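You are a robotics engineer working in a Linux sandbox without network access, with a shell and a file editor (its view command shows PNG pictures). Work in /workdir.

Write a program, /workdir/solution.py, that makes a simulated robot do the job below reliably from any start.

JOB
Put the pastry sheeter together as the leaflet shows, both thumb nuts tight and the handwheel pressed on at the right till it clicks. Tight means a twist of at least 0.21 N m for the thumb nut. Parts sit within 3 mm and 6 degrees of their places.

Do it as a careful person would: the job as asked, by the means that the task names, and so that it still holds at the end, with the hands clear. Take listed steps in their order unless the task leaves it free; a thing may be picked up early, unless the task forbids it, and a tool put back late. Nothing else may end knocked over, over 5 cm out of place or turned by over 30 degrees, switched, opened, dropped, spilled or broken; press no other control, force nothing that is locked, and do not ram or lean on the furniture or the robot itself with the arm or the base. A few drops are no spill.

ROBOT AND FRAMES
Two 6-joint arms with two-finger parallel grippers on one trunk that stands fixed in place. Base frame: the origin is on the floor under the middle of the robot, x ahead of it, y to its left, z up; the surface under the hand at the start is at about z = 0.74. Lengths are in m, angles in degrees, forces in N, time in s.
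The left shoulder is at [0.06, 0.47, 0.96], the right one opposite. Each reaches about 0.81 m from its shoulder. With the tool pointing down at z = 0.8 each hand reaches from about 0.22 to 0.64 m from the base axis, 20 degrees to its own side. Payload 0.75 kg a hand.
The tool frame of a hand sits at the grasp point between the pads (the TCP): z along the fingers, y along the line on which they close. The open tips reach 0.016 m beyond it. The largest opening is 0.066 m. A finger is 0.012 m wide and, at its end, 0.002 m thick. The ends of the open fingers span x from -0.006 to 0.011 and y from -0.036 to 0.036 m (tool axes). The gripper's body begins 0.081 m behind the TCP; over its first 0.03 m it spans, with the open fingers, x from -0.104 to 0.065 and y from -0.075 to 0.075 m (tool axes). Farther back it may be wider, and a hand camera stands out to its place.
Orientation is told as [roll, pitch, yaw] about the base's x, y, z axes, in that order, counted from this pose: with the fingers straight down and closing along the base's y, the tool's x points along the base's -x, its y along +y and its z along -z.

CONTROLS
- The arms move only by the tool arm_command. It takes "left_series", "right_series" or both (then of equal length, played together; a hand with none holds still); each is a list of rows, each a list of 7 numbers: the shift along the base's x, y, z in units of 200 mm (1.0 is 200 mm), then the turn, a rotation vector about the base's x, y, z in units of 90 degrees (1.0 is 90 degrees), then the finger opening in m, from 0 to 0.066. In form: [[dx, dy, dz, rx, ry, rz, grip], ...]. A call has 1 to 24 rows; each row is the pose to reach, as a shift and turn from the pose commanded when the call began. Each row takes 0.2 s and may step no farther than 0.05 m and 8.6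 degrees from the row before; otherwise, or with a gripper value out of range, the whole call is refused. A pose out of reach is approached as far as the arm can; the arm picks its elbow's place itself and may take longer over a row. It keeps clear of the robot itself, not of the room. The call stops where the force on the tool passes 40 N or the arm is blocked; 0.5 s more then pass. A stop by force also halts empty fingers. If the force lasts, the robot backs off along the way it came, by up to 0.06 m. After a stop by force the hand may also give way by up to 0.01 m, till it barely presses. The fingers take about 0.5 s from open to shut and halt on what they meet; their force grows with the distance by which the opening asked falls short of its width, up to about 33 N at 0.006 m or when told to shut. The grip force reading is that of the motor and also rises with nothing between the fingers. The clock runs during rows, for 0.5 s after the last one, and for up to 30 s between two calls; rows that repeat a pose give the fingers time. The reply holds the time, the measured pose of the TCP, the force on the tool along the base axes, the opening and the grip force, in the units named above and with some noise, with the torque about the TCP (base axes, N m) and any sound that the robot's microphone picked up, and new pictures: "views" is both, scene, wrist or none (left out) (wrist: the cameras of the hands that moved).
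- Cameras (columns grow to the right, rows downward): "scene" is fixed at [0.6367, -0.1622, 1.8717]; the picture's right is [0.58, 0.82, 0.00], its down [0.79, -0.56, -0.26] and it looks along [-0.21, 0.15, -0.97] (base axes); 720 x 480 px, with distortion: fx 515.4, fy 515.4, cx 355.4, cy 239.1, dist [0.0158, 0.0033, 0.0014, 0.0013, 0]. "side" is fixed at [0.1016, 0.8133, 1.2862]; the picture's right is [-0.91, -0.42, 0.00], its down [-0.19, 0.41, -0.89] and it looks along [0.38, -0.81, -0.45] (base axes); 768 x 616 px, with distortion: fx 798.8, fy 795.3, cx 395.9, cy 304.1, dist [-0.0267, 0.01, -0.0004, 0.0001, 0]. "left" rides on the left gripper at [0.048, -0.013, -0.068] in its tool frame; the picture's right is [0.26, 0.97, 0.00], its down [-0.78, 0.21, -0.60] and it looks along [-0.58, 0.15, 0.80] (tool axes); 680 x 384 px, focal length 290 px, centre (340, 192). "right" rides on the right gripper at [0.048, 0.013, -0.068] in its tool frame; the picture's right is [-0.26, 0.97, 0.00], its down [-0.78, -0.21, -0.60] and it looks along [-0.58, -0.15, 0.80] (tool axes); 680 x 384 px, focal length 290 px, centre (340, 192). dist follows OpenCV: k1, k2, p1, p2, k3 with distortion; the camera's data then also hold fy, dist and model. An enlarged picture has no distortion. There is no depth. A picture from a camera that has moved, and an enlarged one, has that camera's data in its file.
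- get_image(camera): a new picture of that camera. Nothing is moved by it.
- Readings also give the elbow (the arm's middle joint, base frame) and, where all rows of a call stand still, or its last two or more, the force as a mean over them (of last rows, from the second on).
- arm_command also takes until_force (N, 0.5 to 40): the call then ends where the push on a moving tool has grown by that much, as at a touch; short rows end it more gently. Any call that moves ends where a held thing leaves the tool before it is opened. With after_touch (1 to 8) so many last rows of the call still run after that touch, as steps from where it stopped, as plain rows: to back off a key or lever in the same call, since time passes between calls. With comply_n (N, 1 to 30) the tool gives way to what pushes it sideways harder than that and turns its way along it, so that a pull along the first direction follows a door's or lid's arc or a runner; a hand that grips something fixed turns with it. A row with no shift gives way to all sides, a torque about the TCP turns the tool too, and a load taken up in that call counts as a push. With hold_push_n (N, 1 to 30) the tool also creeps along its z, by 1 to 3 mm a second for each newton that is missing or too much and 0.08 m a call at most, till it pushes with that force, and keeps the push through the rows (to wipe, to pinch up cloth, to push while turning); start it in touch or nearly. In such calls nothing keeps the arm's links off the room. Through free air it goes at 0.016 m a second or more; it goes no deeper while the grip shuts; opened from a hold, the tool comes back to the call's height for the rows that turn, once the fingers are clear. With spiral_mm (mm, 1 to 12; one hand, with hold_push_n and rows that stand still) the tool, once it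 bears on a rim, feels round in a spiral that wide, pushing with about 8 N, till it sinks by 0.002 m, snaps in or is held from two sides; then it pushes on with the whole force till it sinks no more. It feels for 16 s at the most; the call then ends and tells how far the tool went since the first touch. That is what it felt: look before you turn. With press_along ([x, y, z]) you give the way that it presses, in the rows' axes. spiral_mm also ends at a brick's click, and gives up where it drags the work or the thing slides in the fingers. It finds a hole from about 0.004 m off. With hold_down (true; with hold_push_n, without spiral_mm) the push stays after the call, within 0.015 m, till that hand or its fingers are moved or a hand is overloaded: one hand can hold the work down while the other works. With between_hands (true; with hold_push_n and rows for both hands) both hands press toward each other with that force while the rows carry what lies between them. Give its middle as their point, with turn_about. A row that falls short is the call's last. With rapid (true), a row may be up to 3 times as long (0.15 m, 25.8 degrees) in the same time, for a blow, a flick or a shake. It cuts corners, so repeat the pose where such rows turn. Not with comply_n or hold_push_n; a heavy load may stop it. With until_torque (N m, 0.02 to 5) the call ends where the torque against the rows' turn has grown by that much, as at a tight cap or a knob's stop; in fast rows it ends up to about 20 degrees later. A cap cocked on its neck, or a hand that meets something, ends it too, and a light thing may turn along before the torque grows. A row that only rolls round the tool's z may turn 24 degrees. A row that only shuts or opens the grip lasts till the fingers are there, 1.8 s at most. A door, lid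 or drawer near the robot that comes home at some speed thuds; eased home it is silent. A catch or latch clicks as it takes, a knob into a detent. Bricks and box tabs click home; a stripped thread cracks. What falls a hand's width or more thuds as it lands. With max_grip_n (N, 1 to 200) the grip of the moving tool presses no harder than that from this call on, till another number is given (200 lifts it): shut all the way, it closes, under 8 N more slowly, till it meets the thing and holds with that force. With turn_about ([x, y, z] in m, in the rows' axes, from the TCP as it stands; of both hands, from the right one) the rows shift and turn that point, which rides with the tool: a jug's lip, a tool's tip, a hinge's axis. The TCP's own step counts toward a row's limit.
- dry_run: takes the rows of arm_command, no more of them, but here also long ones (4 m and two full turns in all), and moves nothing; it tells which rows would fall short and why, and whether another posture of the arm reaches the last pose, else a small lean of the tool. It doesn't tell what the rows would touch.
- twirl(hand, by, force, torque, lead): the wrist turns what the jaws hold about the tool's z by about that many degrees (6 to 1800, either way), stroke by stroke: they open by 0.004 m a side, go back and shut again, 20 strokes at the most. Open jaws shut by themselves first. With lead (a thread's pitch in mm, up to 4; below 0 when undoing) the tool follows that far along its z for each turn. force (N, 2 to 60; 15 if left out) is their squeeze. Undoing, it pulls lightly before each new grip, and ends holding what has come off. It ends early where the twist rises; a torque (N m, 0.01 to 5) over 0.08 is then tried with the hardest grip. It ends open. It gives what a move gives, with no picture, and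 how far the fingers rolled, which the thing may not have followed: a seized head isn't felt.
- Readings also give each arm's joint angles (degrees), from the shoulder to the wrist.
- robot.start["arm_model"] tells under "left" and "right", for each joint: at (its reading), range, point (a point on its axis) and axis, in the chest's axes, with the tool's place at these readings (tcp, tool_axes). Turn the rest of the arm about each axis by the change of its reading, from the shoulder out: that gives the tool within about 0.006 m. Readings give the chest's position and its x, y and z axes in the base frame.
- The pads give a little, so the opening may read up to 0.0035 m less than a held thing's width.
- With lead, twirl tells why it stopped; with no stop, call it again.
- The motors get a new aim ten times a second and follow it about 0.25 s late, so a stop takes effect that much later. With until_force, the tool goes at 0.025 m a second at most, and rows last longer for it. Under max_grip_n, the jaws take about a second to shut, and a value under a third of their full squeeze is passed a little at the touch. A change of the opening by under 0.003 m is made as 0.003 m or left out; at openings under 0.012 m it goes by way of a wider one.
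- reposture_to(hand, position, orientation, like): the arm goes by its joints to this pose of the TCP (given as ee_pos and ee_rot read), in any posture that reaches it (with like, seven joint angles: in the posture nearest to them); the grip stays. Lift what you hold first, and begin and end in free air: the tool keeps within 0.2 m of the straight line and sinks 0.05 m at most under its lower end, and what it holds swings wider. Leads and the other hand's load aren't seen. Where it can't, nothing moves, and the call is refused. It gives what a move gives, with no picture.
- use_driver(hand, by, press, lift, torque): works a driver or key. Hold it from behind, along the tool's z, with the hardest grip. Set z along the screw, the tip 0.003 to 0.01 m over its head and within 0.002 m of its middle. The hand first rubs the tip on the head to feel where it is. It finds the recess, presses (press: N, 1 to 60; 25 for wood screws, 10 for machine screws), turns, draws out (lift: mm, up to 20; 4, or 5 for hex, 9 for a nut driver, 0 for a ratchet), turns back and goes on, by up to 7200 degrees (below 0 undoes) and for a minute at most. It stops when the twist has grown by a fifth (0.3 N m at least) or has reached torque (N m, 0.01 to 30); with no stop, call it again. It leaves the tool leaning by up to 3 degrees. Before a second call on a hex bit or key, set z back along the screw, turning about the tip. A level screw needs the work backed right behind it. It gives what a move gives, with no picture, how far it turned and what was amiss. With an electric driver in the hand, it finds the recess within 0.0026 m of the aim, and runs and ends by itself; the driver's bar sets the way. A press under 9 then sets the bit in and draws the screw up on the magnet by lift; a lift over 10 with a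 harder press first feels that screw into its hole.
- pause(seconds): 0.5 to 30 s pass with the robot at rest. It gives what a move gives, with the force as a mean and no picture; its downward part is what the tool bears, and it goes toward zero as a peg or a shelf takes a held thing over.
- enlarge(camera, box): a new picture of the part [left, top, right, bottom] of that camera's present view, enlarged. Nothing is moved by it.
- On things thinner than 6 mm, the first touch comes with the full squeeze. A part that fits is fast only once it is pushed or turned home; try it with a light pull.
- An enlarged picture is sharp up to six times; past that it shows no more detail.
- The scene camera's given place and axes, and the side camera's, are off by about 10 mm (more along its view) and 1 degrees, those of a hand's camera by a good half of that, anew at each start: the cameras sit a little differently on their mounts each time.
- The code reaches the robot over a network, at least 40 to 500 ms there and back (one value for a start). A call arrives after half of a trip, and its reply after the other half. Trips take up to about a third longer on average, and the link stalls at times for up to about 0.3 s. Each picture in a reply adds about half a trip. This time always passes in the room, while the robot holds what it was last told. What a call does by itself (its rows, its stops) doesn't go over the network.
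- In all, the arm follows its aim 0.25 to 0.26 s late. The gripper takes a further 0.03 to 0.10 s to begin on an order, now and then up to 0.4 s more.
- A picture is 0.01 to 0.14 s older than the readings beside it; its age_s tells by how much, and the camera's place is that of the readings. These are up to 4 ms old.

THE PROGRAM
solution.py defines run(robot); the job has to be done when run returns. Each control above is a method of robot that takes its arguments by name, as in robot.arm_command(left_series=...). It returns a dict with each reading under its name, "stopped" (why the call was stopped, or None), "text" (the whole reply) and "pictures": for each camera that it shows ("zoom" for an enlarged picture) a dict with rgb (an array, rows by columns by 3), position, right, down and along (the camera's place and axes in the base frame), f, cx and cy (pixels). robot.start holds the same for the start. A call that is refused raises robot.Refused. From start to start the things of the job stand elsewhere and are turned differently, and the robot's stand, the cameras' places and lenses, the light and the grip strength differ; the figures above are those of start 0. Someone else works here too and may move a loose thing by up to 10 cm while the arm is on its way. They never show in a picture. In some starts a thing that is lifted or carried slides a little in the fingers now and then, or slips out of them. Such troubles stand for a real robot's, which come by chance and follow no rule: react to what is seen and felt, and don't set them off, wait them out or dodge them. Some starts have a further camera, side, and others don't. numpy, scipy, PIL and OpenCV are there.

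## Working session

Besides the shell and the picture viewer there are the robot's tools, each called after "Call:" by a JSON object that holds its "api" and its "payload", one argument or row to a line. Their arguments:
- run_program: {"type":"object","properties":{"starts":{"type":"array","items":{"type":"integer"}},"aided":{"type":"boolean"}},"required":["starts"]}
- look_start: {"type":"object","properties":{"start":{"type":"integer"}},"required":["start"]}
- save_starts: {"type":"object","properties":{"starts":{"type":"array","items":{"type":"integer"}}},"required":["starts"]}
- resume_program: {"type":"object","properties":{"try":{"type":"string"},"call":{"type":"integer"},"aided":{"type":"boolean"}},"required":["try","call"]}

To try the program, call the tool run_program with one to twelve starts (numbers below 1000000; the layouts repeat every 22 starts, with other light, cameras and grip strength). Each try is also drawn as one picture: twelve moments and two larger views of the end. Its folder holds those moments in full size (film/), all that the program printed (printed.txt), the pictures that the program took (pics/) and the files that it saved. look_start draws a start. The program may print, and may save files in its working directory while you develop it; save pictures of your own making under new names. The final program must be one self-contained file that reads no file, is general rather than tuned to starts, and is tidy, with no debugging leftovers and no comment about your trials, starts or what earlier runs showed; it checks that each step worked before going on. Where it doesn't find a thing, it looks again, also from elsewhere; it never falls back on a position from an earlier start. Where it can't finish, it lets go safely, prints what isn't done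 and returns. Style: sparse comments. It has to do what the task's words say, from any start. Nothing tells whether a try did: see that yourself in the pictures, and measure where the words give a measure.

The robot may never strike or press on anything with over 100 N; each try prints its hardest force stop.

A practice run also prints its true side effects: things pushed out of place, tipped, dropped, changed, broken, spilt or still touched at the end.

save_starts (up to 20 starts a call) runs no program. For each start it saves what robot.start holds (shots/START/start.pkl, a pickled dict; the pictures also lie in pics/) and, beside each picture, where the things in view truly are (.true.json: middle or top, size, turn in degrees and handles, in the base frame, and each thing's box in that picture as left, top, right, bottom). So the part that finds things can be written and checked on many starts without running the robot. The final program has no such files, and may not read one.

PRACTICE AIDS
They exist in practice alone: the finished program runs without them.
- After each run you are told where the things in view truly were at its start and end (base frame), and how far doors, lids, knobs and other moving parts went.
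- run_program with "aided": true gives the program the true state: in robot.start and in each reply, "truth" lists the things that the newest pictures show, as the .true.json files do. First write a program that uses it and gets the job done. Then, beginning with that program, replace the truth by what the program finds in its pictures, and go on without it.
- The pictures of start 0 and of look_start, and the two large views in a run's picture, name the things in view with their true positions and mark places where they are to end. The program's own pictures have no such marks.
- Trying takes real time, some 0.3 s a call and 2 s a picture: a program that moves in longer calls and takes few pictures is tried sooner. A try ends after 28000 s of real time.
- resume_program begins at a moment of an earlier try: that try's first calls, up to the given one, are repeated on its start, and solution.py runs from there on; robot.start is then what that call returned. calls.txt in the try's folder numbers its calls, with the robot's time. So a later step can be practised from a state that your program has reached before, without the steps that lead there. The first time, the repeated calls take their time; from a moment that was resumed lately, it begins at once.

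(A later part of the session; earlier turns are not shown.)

```bash
cd /workdir; ls; ls src dev; wc -l src/*
```

```text
__pycache__
dev
pics
runs
sheet.py
shots
solution.py
src
start0
v
dev:
c2.py
cal_frame.py
calp.py
core.py
dry.py
ed.py
ev_found.py
ex0.py
ex1.py
fi3.py
fing0.py
fing1.py
fing2.py
fr1.py
fr2.py
fr3.py
fr4.py
fr5.pkl
fr5.py
fr6.py
fr7.py
harness.py
kin1.py
kin2.pkl
kin2.py
lg.py
loc1.py
loc1_0.pkl
loc1_1.pkl
loc1_12.pkl
look7.py
lv.sh
mk.sh
mv.py
mv1.py
o1.txt
o2.txt
p_all.pkl
p_frame.pkl
pm.py
pnp0.pkl
pnp0.py
pnp1.pkl
reg_scene.py
scene_T.pkl
show.py
t_cl.py
t_col.py
t_id.py
t_id2.py
t_mat.py
t_nut.py
t_plan.py
t_plan2.py
t_plan3.py
t_sh.py
t_st.py
t_w.py
t_wh.py
tq.py
tray.py
truth.py
x_fi.py
x_fr.py
x_go.py
x_par.py
x_res.py
x_survey.py
x_t.py
z1.py
z2.py

src:
00_math.py
05_dbg.py
10_shape.py
20_vision.py
30_kin.py
35_hand.py
40_parts.py
50_terrain.py
60_arm.py
70_find.py
80_cell.py
85_plan.py
88_handling.py
90_job.py
    93 src/00_math.py
    27 src/05_dbg.py
   155 src/10_shape.py
   245 src/20_vision.py
   134 src/30_kin.py
    57 src/35_hand.py
   263 src/40_parts.py
    55 src/50_terrain.py
   336 src/60_arm.py
   231 src/70_find.py
   147 src/80_cell.py
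   219 src/85_plan.py
   182 src/88_handling.py
   260 src/90_job.py
  2404 total
```

```bash
cd /workdir; cat src/00_math.py src/05_dbg.py src/10_shape.py src/20_vision.py
```

```text
"""Assembles the pastry sheeter.

Every part has a small CAD model whose edges are fitted to the pictures. The world
frame sits on the mat under the middle of the sheeter: x away from the robot, y to
the left, z up. Lengths are in metres, but shapes are drawn in millimetres.
"""
import functools
import itertools

import cv2
import numpy as np
from scipy.optimize import least_squares
from scipy.spatial import ConvexHull
from scipy.spatial.transform import Rotation

MM = 1e-3
DEG = np.pi / 180
X, Y, Z = np.eye(3)
norm = np.linalg.norm


def unit(v):
    v = np.asarray(v, float)
    return v / np.maximum(norm(v, axis=-1, keepdims=True), 1e-12)


def turn(vector):
    return cv2.Rodrigues(np.asarray(vector, float))[0]


def turn_vector(R):
    return Rotation.from_matrix(R).as_rotvec()


def pose(p=(0, 0, 0), R=None):
    T = np.eye(4)
    T[:3, 3] = p
    if R is not None:
        T[:3, :3] = R
    return T


def inv(T):
    return pose(-T[:3, :3].T @ T[:3, 3], T[:3, :3].T)


def apply(T, points):
    return np.asarray(points) @ T[:3, :3].T + T[:3, 3]


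def moved(T, step, about=None):
    """T shifted by step[:3] and turned by step[3:], both in the outer frame's axes."""
    about = T[:3, 3] if about is None else about
    R = turn(step[3:]) if len(step) > 3 else np.eye(3)
    return pose(about + R @ (T[:3, 3] - about) + step[:3], R @ T[:3, :3])


def offset(T, origin):
    """The step that takes origin to T."""
    return np.r_[T[:3, 3] - origin[:3, 3], turn_vector(T[:3, :3] @ origin[:3, :3].T)]


def across(axis):
    a = unit(np.cross(axis, X if abs(axis[0]) < 0.7 else Y))
    return a, np.cross(axis, a)


def swing(a, b):
    """The shortest turn that takes direction a to direction b."""
    axis = np.cross(a, b)
    angle = np.arctan2(norm(axis), a @ b)
    return turn((unit(axis) if norm(axis) > 1e-9 else across(unit(a))[0]) * angle)


def stiffness(shift, angle, axes=None):
    """Information matrix of a pose known to these spreads along the given axes."""
    spread = np.r_[np.broadcast_to(shift, 3), np.broadcast_to(angle, 3)]
    B = np.kron(np.eye(2), np.eye(3) if axes is None else axes)
    return B @ np.diag(spread ** -2.0) @ B.T


def lever(T, point):
    """Maps a step of the pose T to the same step taken about point."""
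    A = np.eye(6)
    A[:3, 3:] = np.cross(np.eye(3), point - T[:3, 3]).T
    return A


def hinged(T, point, information):
    """The information about the pose T, given that about its steps taken about point."""
    return lever(T, point).T @ information @ lever(T, point)


import pickle, time, os #DBG
np.set_printoptions(suppress=True, precision=2, linewidth=170) #DBG
UNITS = np.repeat([MM, DEG], 3) #DBG
DEV = {'on': False, 'n': 0, 't0': time.time(), 'robot': None} #DBG
def log(*a): #DBG
    if DEV['on']: #DBG
        with open('log.txt', 'a') as f: print(f"[{time.time()-DEV['t0']:4.0f} c{getattr(DEV['robot'],'calls',0)} k{DEV['n']}]", *a, file=f) #DBG
    elif DEV.get('echo'): print(*a) #DBG
def keep(tag, shot, bodies, others=()): #DBG
    if not DEV['on']: return #DBG
    os.makedirs('keep', exist_ok=True); DEV['n'] += 1 #DBG
    def pack(b): return (b.kind.name if hasattr(b, 'kind') else b.name, b.T.copy(), b.margin, b.shape.corners if b.name in ('fingers', 'load') else None) #DBG
    views = [(cv2.imencode('.jpg', v.rgb[..., ::-1], [1, 97, cv2.IMWRITE_JPEG_SAMPLING_FACTOR, cv2.IMWRITE_JPEG_SAMPLING_FACTOR_444])[1], v.f, v.c) for v in shot.views] #DBG
    pickle.dump(dict(tag=tag, T=shot.T.copy(), views=views, riders=[pack(b) for b in shot.riders], bodies=[pack(b) for b in bodies], others=[pack(b) for b in others]), open(f"keep/{DEV['n']:03d}.pkl", 'wb')) #DBG
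def tell(T): return f"p={(T[:3,3]/MM).round(1)} r={(turn_vector(T[:3,:3])/DEG).round(1)}" #DBG
def checkpoint(job): #DBG
    if DEV['on']: save_state(job) #DBG
def moves(arm, before, path, aims, ways, free): #DBG
    if not DEV['on']: return #DBG
    with open('moves.pkl', 'ab') as f: pickle.dump(dict(call=DEV['robot'].calls, side=arm.side, before=before, path=path, aims=aims, ways=ways, free=free, q=arm.q, sag=arm.sag.copy(), band=arm.band.copy(), load=arm.load and arm.load.name, force=arm.reply[arm.side + '_contact_force'], miss=offset(arm.model.tool(arm.q), arm.model.tool(path[-1]))), f) #DBG
STOP_AT = () #DBG
class Halt(Exception): pass #DBG
def torques(arm): #DBG
    if not DEV['on'] or arm.reply['stopped']: return #DBG
    w = np.r_[arm.reply[arm.side + '_contact_force'], arm.reply[arm.side + '_moment']] #DBG
    load, arm.load = arm.load, None; own = arm.play(arm.q)[0] - arm.sag; arm.load = load #DBG
    with open('torques.pkl', 'ab') as f: pickle.dump(dict(call=DEV['robot'].calls, side=arm.side, aim=arm.aim, q=arm.q, own=own, tau=arm.chain.jacobian(arm.q)[1].T @ w, w=w, load=load and load.name), f) #DBG
# ---------------------------------------------------------------- shapes

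class Shape:
    """A union of convex solids, with points sampled on its visible edges."""

    def __init__(self, spacing=0.7, rough=0.2):
        self.spacing, self.rough = spacing * MM, rough * MM
        self.planes, self.corners, self.samples = [], [], []

    def solid(self, points):
        points = np.asarray(points, float) * MM
        hull = ConvexHull(points)
        planes = hull.equations
        _, first = np.unique(np.round(planes, 4) + 0.0, axis=0, return_index=True)
        self.planes.append(planes[first])
        self.corners.append(points[hull.vertices])
        return hull

    def _sample(self, P, tangent, n1, n2, radius, kind):
        n = len(P)
        columns = [P] + [np.broadcast_to(v, (n, 3)) for v in (tangent, n1, n2)]
        self.samples.append(np.column_stack(columns + [np.full(n, radius), np.full(n, kind)]))

    def _along(self, a, b, trim=0.0):
        length = norm(b - a) - 2 * trim
        n = max(1, round(length / self.spacing))
        return a + np.outer(trim + (np.arange(n) + 0.5) / n * length, unit(b - a))

    def hull(self, points, bevel=0.0):
        hull = self.solid(points)
        normals = hull.equations[:, :3]
        for i, (face, others) in enumerate(zip(hull.simplices, hull.neighbors)):
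            for k, j in enumerate(others):
                if j > i and normals[i] @ normals[j] < 0.97:
                    a, b = hull.points[np.delete(face, k)]
                    if norm(b - a) > (2 * bevel + 0.5) * MM:
                        self._sample(self._along(a, b, bevel * MM), unit(b - a),
                                     normals[i], normals[j], bevel * MM, 0)
        return self

    def box(self, x, y, z, bevel=0.0):
        return self.hull(list(itertools.product(x, y, z)), bevel)

    def prism(self, axis, ends, outline):
        return self.hull([np.insert(np.array(p, float), axis, e) for p in outline for e in ends])

    def ring(self, centre, axis, radius):
        a, b = across(axis)
        t = np.linspace(0, 2 * np.pi, max(12, round(2 * np.pi * radius * MM / self.spacing)), False)
        out = np.outer(np.cos(t), a) + np.outer(np.sin(t), b)
        self._sample((np.asarray(centre) + radius * out) * MM, np.cross(axis, out), axis, axis, 0, 1)
        return self

    def lathe(self, origin, axis, profile, rings=None, barrel=True):
        """A convex turned solid; profile lists (height, radius), rings its sharp corners."""
        a, b = across(axis)
        t = np.arange(12) * np.pi / 6
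        out = np.outer(np.cos(t), a) + np.outer(np.sin(t), b)
        centres = [np.asarray(origin) + h * axis for h, _ in profile]
        self.solid(np.vstack([c + r * out for c, (_, r) in zip(centres, profile)]))
        for i in range(len(profile)) if rings is None else rings:
            self.ring(centres[i], axis, profile[i][1])
        for i in range(len(profile) - 1):
            if barrel and profile[i][1] == profile[i + 1][1]:
                self._sample(self._along(centres[i] * MM, centres[i + 1] * MM), axis, a, b,
                             profile[i][1] * MM, 2)
        return self

    def done(self):
        most = max(len(p) for p in self.planes)
        self.faces = np.array([np.vstack([p] + [p[:1]] * (most - len(p))) for p in self.planes])
        self.low = np.array([c.min(0) for c in self.corners])
        self.high = np.array([c.max(0) for c in self.corners])
        self.vertices = np.vstack(self.corners)
        self.centre = (self.low.min(0) + self.high.max(0)) / 2
        self.radius = norm(self.vertices - self.centre, axis=1).max()
        self.edges = np.zeros((0, 14))
        if self.samples:
            edges = np.vstack(self.samples)
            self.edges = edges[(edges[:, 13] > 0) | self._creased(edges)]
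        self.rank = np.arange(len(self.edges)) * 0.618034 % 1
        return self

    def _creased(self, edges):
        """False for seams, where solids meet flush, and for buried edges."""
        P, a = edges[:, :3], edges[:, 6:9]
        b = np.cross(edges[:, 3:6], a)
        inside = sum(self.distance(P + 0.15 * MM * (np.cos(t) * a + np.sin(t) * b)) < 0
                     for t in (np.arange(16) + 0.5) * np.pi / 8)
        return (inside != 8) & (inside < 15)

    def distance(self, P):
        """Signed distance of points from the shape, a little short near its corners."""
        best = np.full(len(P), 1.0)
        for planes in self.planes:
            best = np.minimum(best, (P @ planes[:, :3].T + planes[:, 3]).max(1))
        return best

    def hides(self, eye, P, margin):
        """Which points the shape, grown by margin, covers as seen from eye."""
        hidden = np.zeros(len(P), bool)
        rays = P - eye
        length = norm(rays, axis=1)
        centres, radii = (self.low + self.high) / 2 - eye, norm(self.high - self.low, axis=1) / 2
        ahead = (rays / length[:, None]) @ centres.T
        miss = (centres ** 2).sum(1) - ahead ** 2
        point, solid = np.nonzero((miss < (radii + 2 * abs(margin)) ** 2)
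                                  & (ahead - radii < length[:, None]))
        if len(point):
            faces = self.faces[solid]
            slope = np.einsum('nkj,nj->nk', faces[..., :3], rays[point])
            slope[np.abs(slope) < 1e-12] = 1e-12
            t = -(faces[..., :3] @ eye + faces[..., 3] - margin) / slope
            enter = np.where(slope < 0, t, 0).max(1)
            leave = np.where(slope > 0, t, 1).min(1)
            hidden[point[(enter < leave) & (enter < 1 - 2.5 * max(margin, 0) / length[point])]] = True
        return hidden

    def outline(self, eye, share=1.0):
        """Edge points as they appear from eye: place, direction, and a point to test for cover."""
        e = self.edges[self.rank < share] if share < 1 else self.edges
        sharp = e[e[:, 13] == 0]
        P, t, n1, n2, r = sharp[:, :3], sharp[:, 3:6], sharp[:, 6:9], sharp[:, 9:12], sharp[:, 12:13]
        sight = unit(eye - P)
        f1, f2 = (n1 * sight).sum(1), (n2 * sight).sum(1)
        ridge = (n1 + n2) / (1 + (n1 * n2).sum(1))[:, None]
        side = unit(np.cross(t, sight))
        side *= np.sign((side * ridge).sum(1))[:, None]
        seen = P + r * (np.where((f1 * f2 < 0)[:, None], side, unit(ridge)) - ridge)
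        front = np.maximum(f1, f2) > 0
        rings, barrels = e[e[:, 13] == 1], e[e[:, 13] == 2]
        side = unit(np.cross(barrels[:, 3:6], eye - barrels[:, :3])) * barrels[:, 12:13]
        rest = [rings[:, :3], barrels[:, :3] + side, barrels[:, :3] - side]
        return (np.vstack([seen[front]] + rest),
                np.vstack([t[front], rings[:, 3:6], barrels[:, 3:6], barrels[:, 3:6]]),
                np.vstack([P[front]] + rest))


class Body:
    def __init__(self, shape, T, name='', margin=0.7 * MM):
        self.shape, self.T, self.name, self.margin = shape, T, name, margin
        self.relief = None

    @property
    def centre(self):
        return apply(self.T, self.shape.centre)

    def hides(self, eye, P, margin=None):
        back = inv(self.T)
        return self.shape.hides(apply(back, eye), apply(back, P), self.margin if margin is None else margin)

    def distance(self, P):
        return self.shape.distance(apply(inv(self.T), P))


# ---------------------------------------------------------------- pictures and edge fitting

class View:
    """One picture as a pinhole image."""

    def __init__(self, picture):
        self.rgb, self.f = picture['rgb'], float(picture['f'])
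        self.c = np.array([picture['cx'], picture['cy']], float)
        self.size = np.array(self.rgb.shape[1::-1])
        if picture.get('dist') is not None:
            lens = np.array([[self.f, 0, self.c[0]], [0, picture['fy'], self.c[1]], [0, 0, 1]])
            ideal = np.array([[self.f, 0, self.c[0]], [0, self.f, self.c[1]], [0, 0, 1]])
            self.rgb = cv2.undistort(self.rgb, lens, np.asarray(picture['dist'], float), None, ideal)
        self.c -= 0.5
        self._levels, self._closeness = [], {}

    def level(self, k):
        if not self._levels:
            lifted = (self.rgb.astype(np.float32) + 12) ** 0.55 * 12
            self._levels = [cv2.GaussianBlur(lifted, (0, 0), 0.7)]
        while len(self._levels) <= k:
            self._levels.append(cv2.pyrDown(self._levels[-1]))
        return self._levels[k]

    def project(self, C):
        return C[..., :2] / np.maximum(C[..., 2:], 1e-4) * self.f + self.c

    def rays(self, uv):
        uv = np.asarray(uv, float)
        return np.concatenate([(uv - self.c) / self.f, np.ones(uv.shape[:-1] + (1,))], -1)

    def contains(self, uv, border=3):
        return ((uv > border) & (uv < self.size - 1 - border)).all(-1)

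    def closeness(self, k):
        """For eight directions, how near each pixel of pyramid level k is to such an edge."""
        if k not in self._closeness:
            image = self.level(k)
            gx, gy = (cv2.Sobel(image, cv2.CV_32F, *d, scale=0.125) for d in ((1, 0), (0, 1)))
            xx, yy, xy = (gx * gx).sum(2), (gy * gy).sum(2), (gx * gy).sum(2)
            angle, size = 0.5 * np.arctan2(2 * xy, xx - yy), np.sqrt(xx + yy)
            dx, dy = ((size * trig(angle) * 50).astype(np.int16) for trig in (np.cos, np.sin))
            floor = max(2.2, 2.8 * np.median(size)) * 50
            edge = cv2.Canny(dx, dy, floor, 1.6 * floor, L2gradient=True) > 0
            maps = []
            for b in range(8):
                along = edge & (np.abs((angle - b * np.pi / 8 + np.pi / 2) % np.pi - np.pi / 2) < 0.33)
                gap = cv2.distanceTransform((~along).astype(np.uint8), cv2.DIST_L2, 3)
                maps.append(np.pad(1 / (1 + (np.minimum(gap, 50) / 1.8) ** 2), 1, constant_values=0.15))
            self._closeness[k] = np.array(maps, np.float32)
        return self._closeness[k]

    def agreement(self, uv, tangent, k):
        """Mean closeness to image edges over the last axis of points with these directions."""
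        maps = self.closeness(k)
        b = np.round(np.arctan2(-tangent[..., 0], tangent[..., 1]) * 8 / np.pi).astype(int) % 8
        at = np.clip(uv / 2 ** k + 1.5, 0, np.array(maps.shape[:0:-1]) - 1).astype(int)
        return maps[b, at[..., 1], at[..., 0]].mean(-1)

    def edges_near(self, uv, normal, reach):
        """The strongest edges across each point: offsets in pixels and weights from 0 to 1."""
        k = int(np.clip(np.ceil(np.log2(max(np.median(reach), 1) / 9)), 0, 4))
        scale = 2.0 ** k
        half = int(np.clip(np.ceil(reach.max() / scale), 3, 16)) + 2
        out = np.arange(-half, half + 1)
        tangent = normal[:, ::-1] * [-1, 1]
        at = (uv[:, None, None] / scale + out[None, :, None, None] * normal[:, None, None]
              + np.array([-2.6, -1.3, 0, 1.3, 2.6])[None, None, :, None] * tangent[:, None, None])
        patch = cv2.remap(self.level(k), at.reshape(len(uv), -1, 2).astype(np.float32), None,
                          cv2.INTER_LINEAR, borderMode=cv2.BORDER_REPLICATE).reshape(len(uv), -1, 5, 3)
        middle = patch.mean(2)
        cross = ((middle[:, 2:] - middle[:, :-2]) ** 2).sum(2) / 4
        lengthwise = ((patch[:, 1:-1, 3:].sum(2) - patch[:, 1:-1, :2].sum(2)) ** 2).sum(2) / 61
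        s = np.sqrt(cross)
        a, b, c = s[:, :-2], s[:, 1:-1], s[:, 2:]
        power = np.maximum(cross - 4 * lengthwise - 1.0, 0)[:, 1:-1]
        place = (out[2:-2] + 0.5 * (a - c) / np.minimum(a - 2 * b + c, -1e-6)) * scale
        weight = np.where((b > a) & (b >= c) & (np.abs(place) <= reach[:, None] + scale),
                          power / (power + 9) * (1 + 0.25 * np.log1p(power / 100)) / 1.5, 0)
        best = np.argsort(-weight, 1)[:, :4]
        return np.take_along_axis(np.clip(place, -1e3, 1e3), best, 1), np.take_along_axis(weight, best, 1)


class Shot:
    """Pictures taken from one camera pose T, with whatever rides along with the camera."""

    def __init__(self, T, views=(), riders=()):
        self.T, self.views, self.riders = T, list(views), list(riders)

    def covers(self):
        return [Body(b.shape, self.T @ b.T, b.name, b.margin) for b in self.riders]

    def visible(self, view, body, others, gap=6.0):
        """Points on the body's edges that this view shows, about gap pixels apart."""
        eye, back = self.T[:3, 3], inv(self.T)
        local = apply(inv(body.T), eye)
        near = max(norm(local - body.shape.centre) - 0.6 * body.shape.radius, 0.06)
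        P, t, probe = body.shape.outline(local, body.shape.spacing * view.f / near / gap)
        C = apply(back @ body.T, P)
        uv = view.project(C)
        keep = (C[:, 2] > 0.02) & view.contains(uv)
        for other in self.views:
            if other.f > 1.4 * view.f:
                keep &= ~other.contains(other.project(C), 12)
        t = t @ body.T[:3, :3].T
        P = apply(body.T, P)
        keep &= np.abs((unit(P - eye) * t).sum(1)) < 0.97
        P, t, probe = P[keep], t[keep], probe[keep]
        keep = ~body.shape.hides(local, probe, -0.06 * MM)
        P, t = P[keep], t[keep]
        for other in list(others) + self.covers():
            if other is not body and len(P):
                keep = ~other.hides(eye, P)
                P, t = P[keep], t[keep]
        return P, t


class Matches:
    """Model points of one view and body with the image edges found beside them."""

    def __init__(self, shot, view, body, P, t, reach):
        self.shot, self.view, self.body = shot, view, body
        self.local = apply(inv(body.T), P)
        back = inv(shot.T)
        C = apply(back, P)
        self.uv = view.project(C)
        tangent = unit(view.project(apply(back, P + 1e-4 * t)) - self.uv)
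        self.normal = tangent[:, ::-1] * [1, -1]
        self.pixel = C[:, 2] / view.f
        self.reach = np.maximum(max(reach, 3 * body.shape.rough) / self.pixel, 2.5)
        self.found, self.weight = view.edges_near(self.uv, self.normal, self.reach)

    def residuals(self):
        """World points, offsets to the found edges, and pixels per metre of point motion."""
        P = apply(self.body.T, self.local)
        C = apply(inv(self.shot.T), P)
        shift = ((self.view.project(C) - self.uv) * self.normal).sum(1)
        g = np.column_stack([self.normal, -(self.normal * C[:, :2]).sum(1) / C[:, 2]])
        return P, self.found - shift[:, None], g @ self.shot.T[:3, :3].T * (self.view.f / C[:, 2:])

    def support(self):
        _, r, _ = self.residuals()
        spread = np.hypot(0.9, self.body.shape.rough / self.pixel)[:, None]
        return (np.minimum(self.weight * 1.7, 1) * np.exp(-0.5 * (r / spread) ** 2)).max(1)


def match(shots, bodies, others, reach, gap=6.0):
    found = []
    for shot in shots:
        for view in shot.views:
            for body in bodies:
                P, t = shot.visible(view, body, others, gap)
                if len(P):
                    found.append(Matches(shot, view, body, P, t, reach))
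    return found


class Fit:
    """Quality of a pose: the share of edge points confirmed, their number and the pose's information."""

    def __init__(self, T, matches, information):
        support = np.concatenate([m.support() for m in matches] + [np.zeros(0)])
        self.T, self.count, self.information = T, len(support), information
        self.score = support.sum() / (len(support) + 10)


def fit(free, shots, bodies, others, reach, prior, centre=None, gap=6.0):
    """Moves free, a shot or a body, until the bodies' edges lie on those in the pictures.

    reach is how far off they may be at first; prior ties the pose to centre."""
    centre = free.T.copy() if centre is None else centre
    sign = -1 if isinstance(free, Shot) else 1
    reaches = [reach]
    while reaches[-1] > 0.7 * MM:
        reaches.append(max(reaches[-1] / 2.2, 0.6 * MM))
    matches, H = [], prior
    for reach in reaches:
        matches = match(shots, bodies, others, reach, gap if reach < 2 * MM else 1.6 * gap)
        for tight in (0.55, 0.45, 0.35, 0.3, 0.25):
            H, b = prior.copy(), prior @ offset(centre, free.T)
            for m in matches:
                P, r, g = m.residuals()
                spread = np.maximum(m.reach * tight, 0.8)[:, None]
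                w = m.weight * np.exp(-0.5 * (r / spread) ** 2)
                w /= w.sum(1, keepdims=True) + 0.12
                w /= 2 + (0.25 * MM / m.pixel[:, None]) ** 2 + 0.3 * spread ** 2
                J = sign * np.hstack([g, np.cross(P - free.T[:3, 3], g)])
                H += J.T @ (J * w.sum(1)[:, None])
                b += J.T @ (w * r).sum(1)
            free.T = moved(free.T, 1.2 * np.linalg.solve(H, b))
    return Fit(free.T.copy(), matches, H)


def scatter(information, count):
    """Pose steps spread over what the information allows, the first of them zero."""
    steps = np.random.default_rng(1).normal(size=(count, 6))
    steps[0] = 0
    return steps @ np.linalg.cholesky(np.linalg.inv(information)).T


def search(free, shots, bodies, others, prior, grain, count=2500, finals=4, gap=6.0):
    """Like fit, but first tries many poses that prior allows; grain is their finest detail."""
    centre, steps = free.T.copy(), scatter(prior, count)
    sign = -1 if isinstance(free, Shot) else 1
    seen = []
    for shot in shots:
        for view in shot.views:
            parts = [shot.visible(view, body, others, 1.3 * gap) for body in bodies]
            P, t = (np.vstack([p[i] for p in parts]) for i in (0, 1))
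            if len(P) > 8:
                some = np.linspace(0, len(P) - 1, min(len(P), 220)).astype(int)
                seen.append((view, inv(shot.T), P[some], t[some], len(P)))

    def rate(steps, grain):
        R = Rotation.from_rotvec(sign * steps[:, 3:]).as_matrix()
        total = np.zeros(len(steps))
        for view, back, P, t, weight in seen:
            M = back[:3, :3] @ R
            C = (P - centre[:3, 3]) @ M.transpose(0, 2, 1) \
                + apply(back, centre[:3, 3] + sign * steps[:, :3])[:, None]
            uv = view.project(C)
            k = int(np.clip(np.round(np.log2(grain * view.f / max(np.median(C[0, :, 2]), 0.02) / 2)), 0, 3))
            total += weight * view.agreement(uv, view.project(C[0] + 1e-4 * t @ M[0].T) - uv[0], k)
        return total / max(sum(s[-1] for s in seen), 1) - 0.002 * ((steps @ prior) * steps).sum(1)

    seeds = steps[np.argsort(-rate(steps, 2 * grain))[:3 * finals + 2]]
    for shrink in (0.35, 0.15):
        near = seeds[:, None] + steps[None, :count // 12] * shrink
        rates = rate(near.reshape(-1, 6), grain).reshape(len(seeds), -1)
        seeds = near[np.arange(len(seeds)), rates.argmax(1)]
    fits = []
    for step in [steps[0], *seeds[np.argsort(-rates.max(1))[:finals]]]:
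        free.T = moved(centre, step)
        fits.append(fit(free, shots, bodies, others, 1.5 * grain, prior, centre, gap))
    best = max(fits, key=lambda f: f.score)
    free.T = best.T.copy()
    return best


def camera_pose(picture):
    axes = np.column_stack([picture[k] for k in ('right', 'down', 'along')])
    u, _, vt = np.linalg.svd(axes)
    return pose(picture['position'], u @ vt)
```

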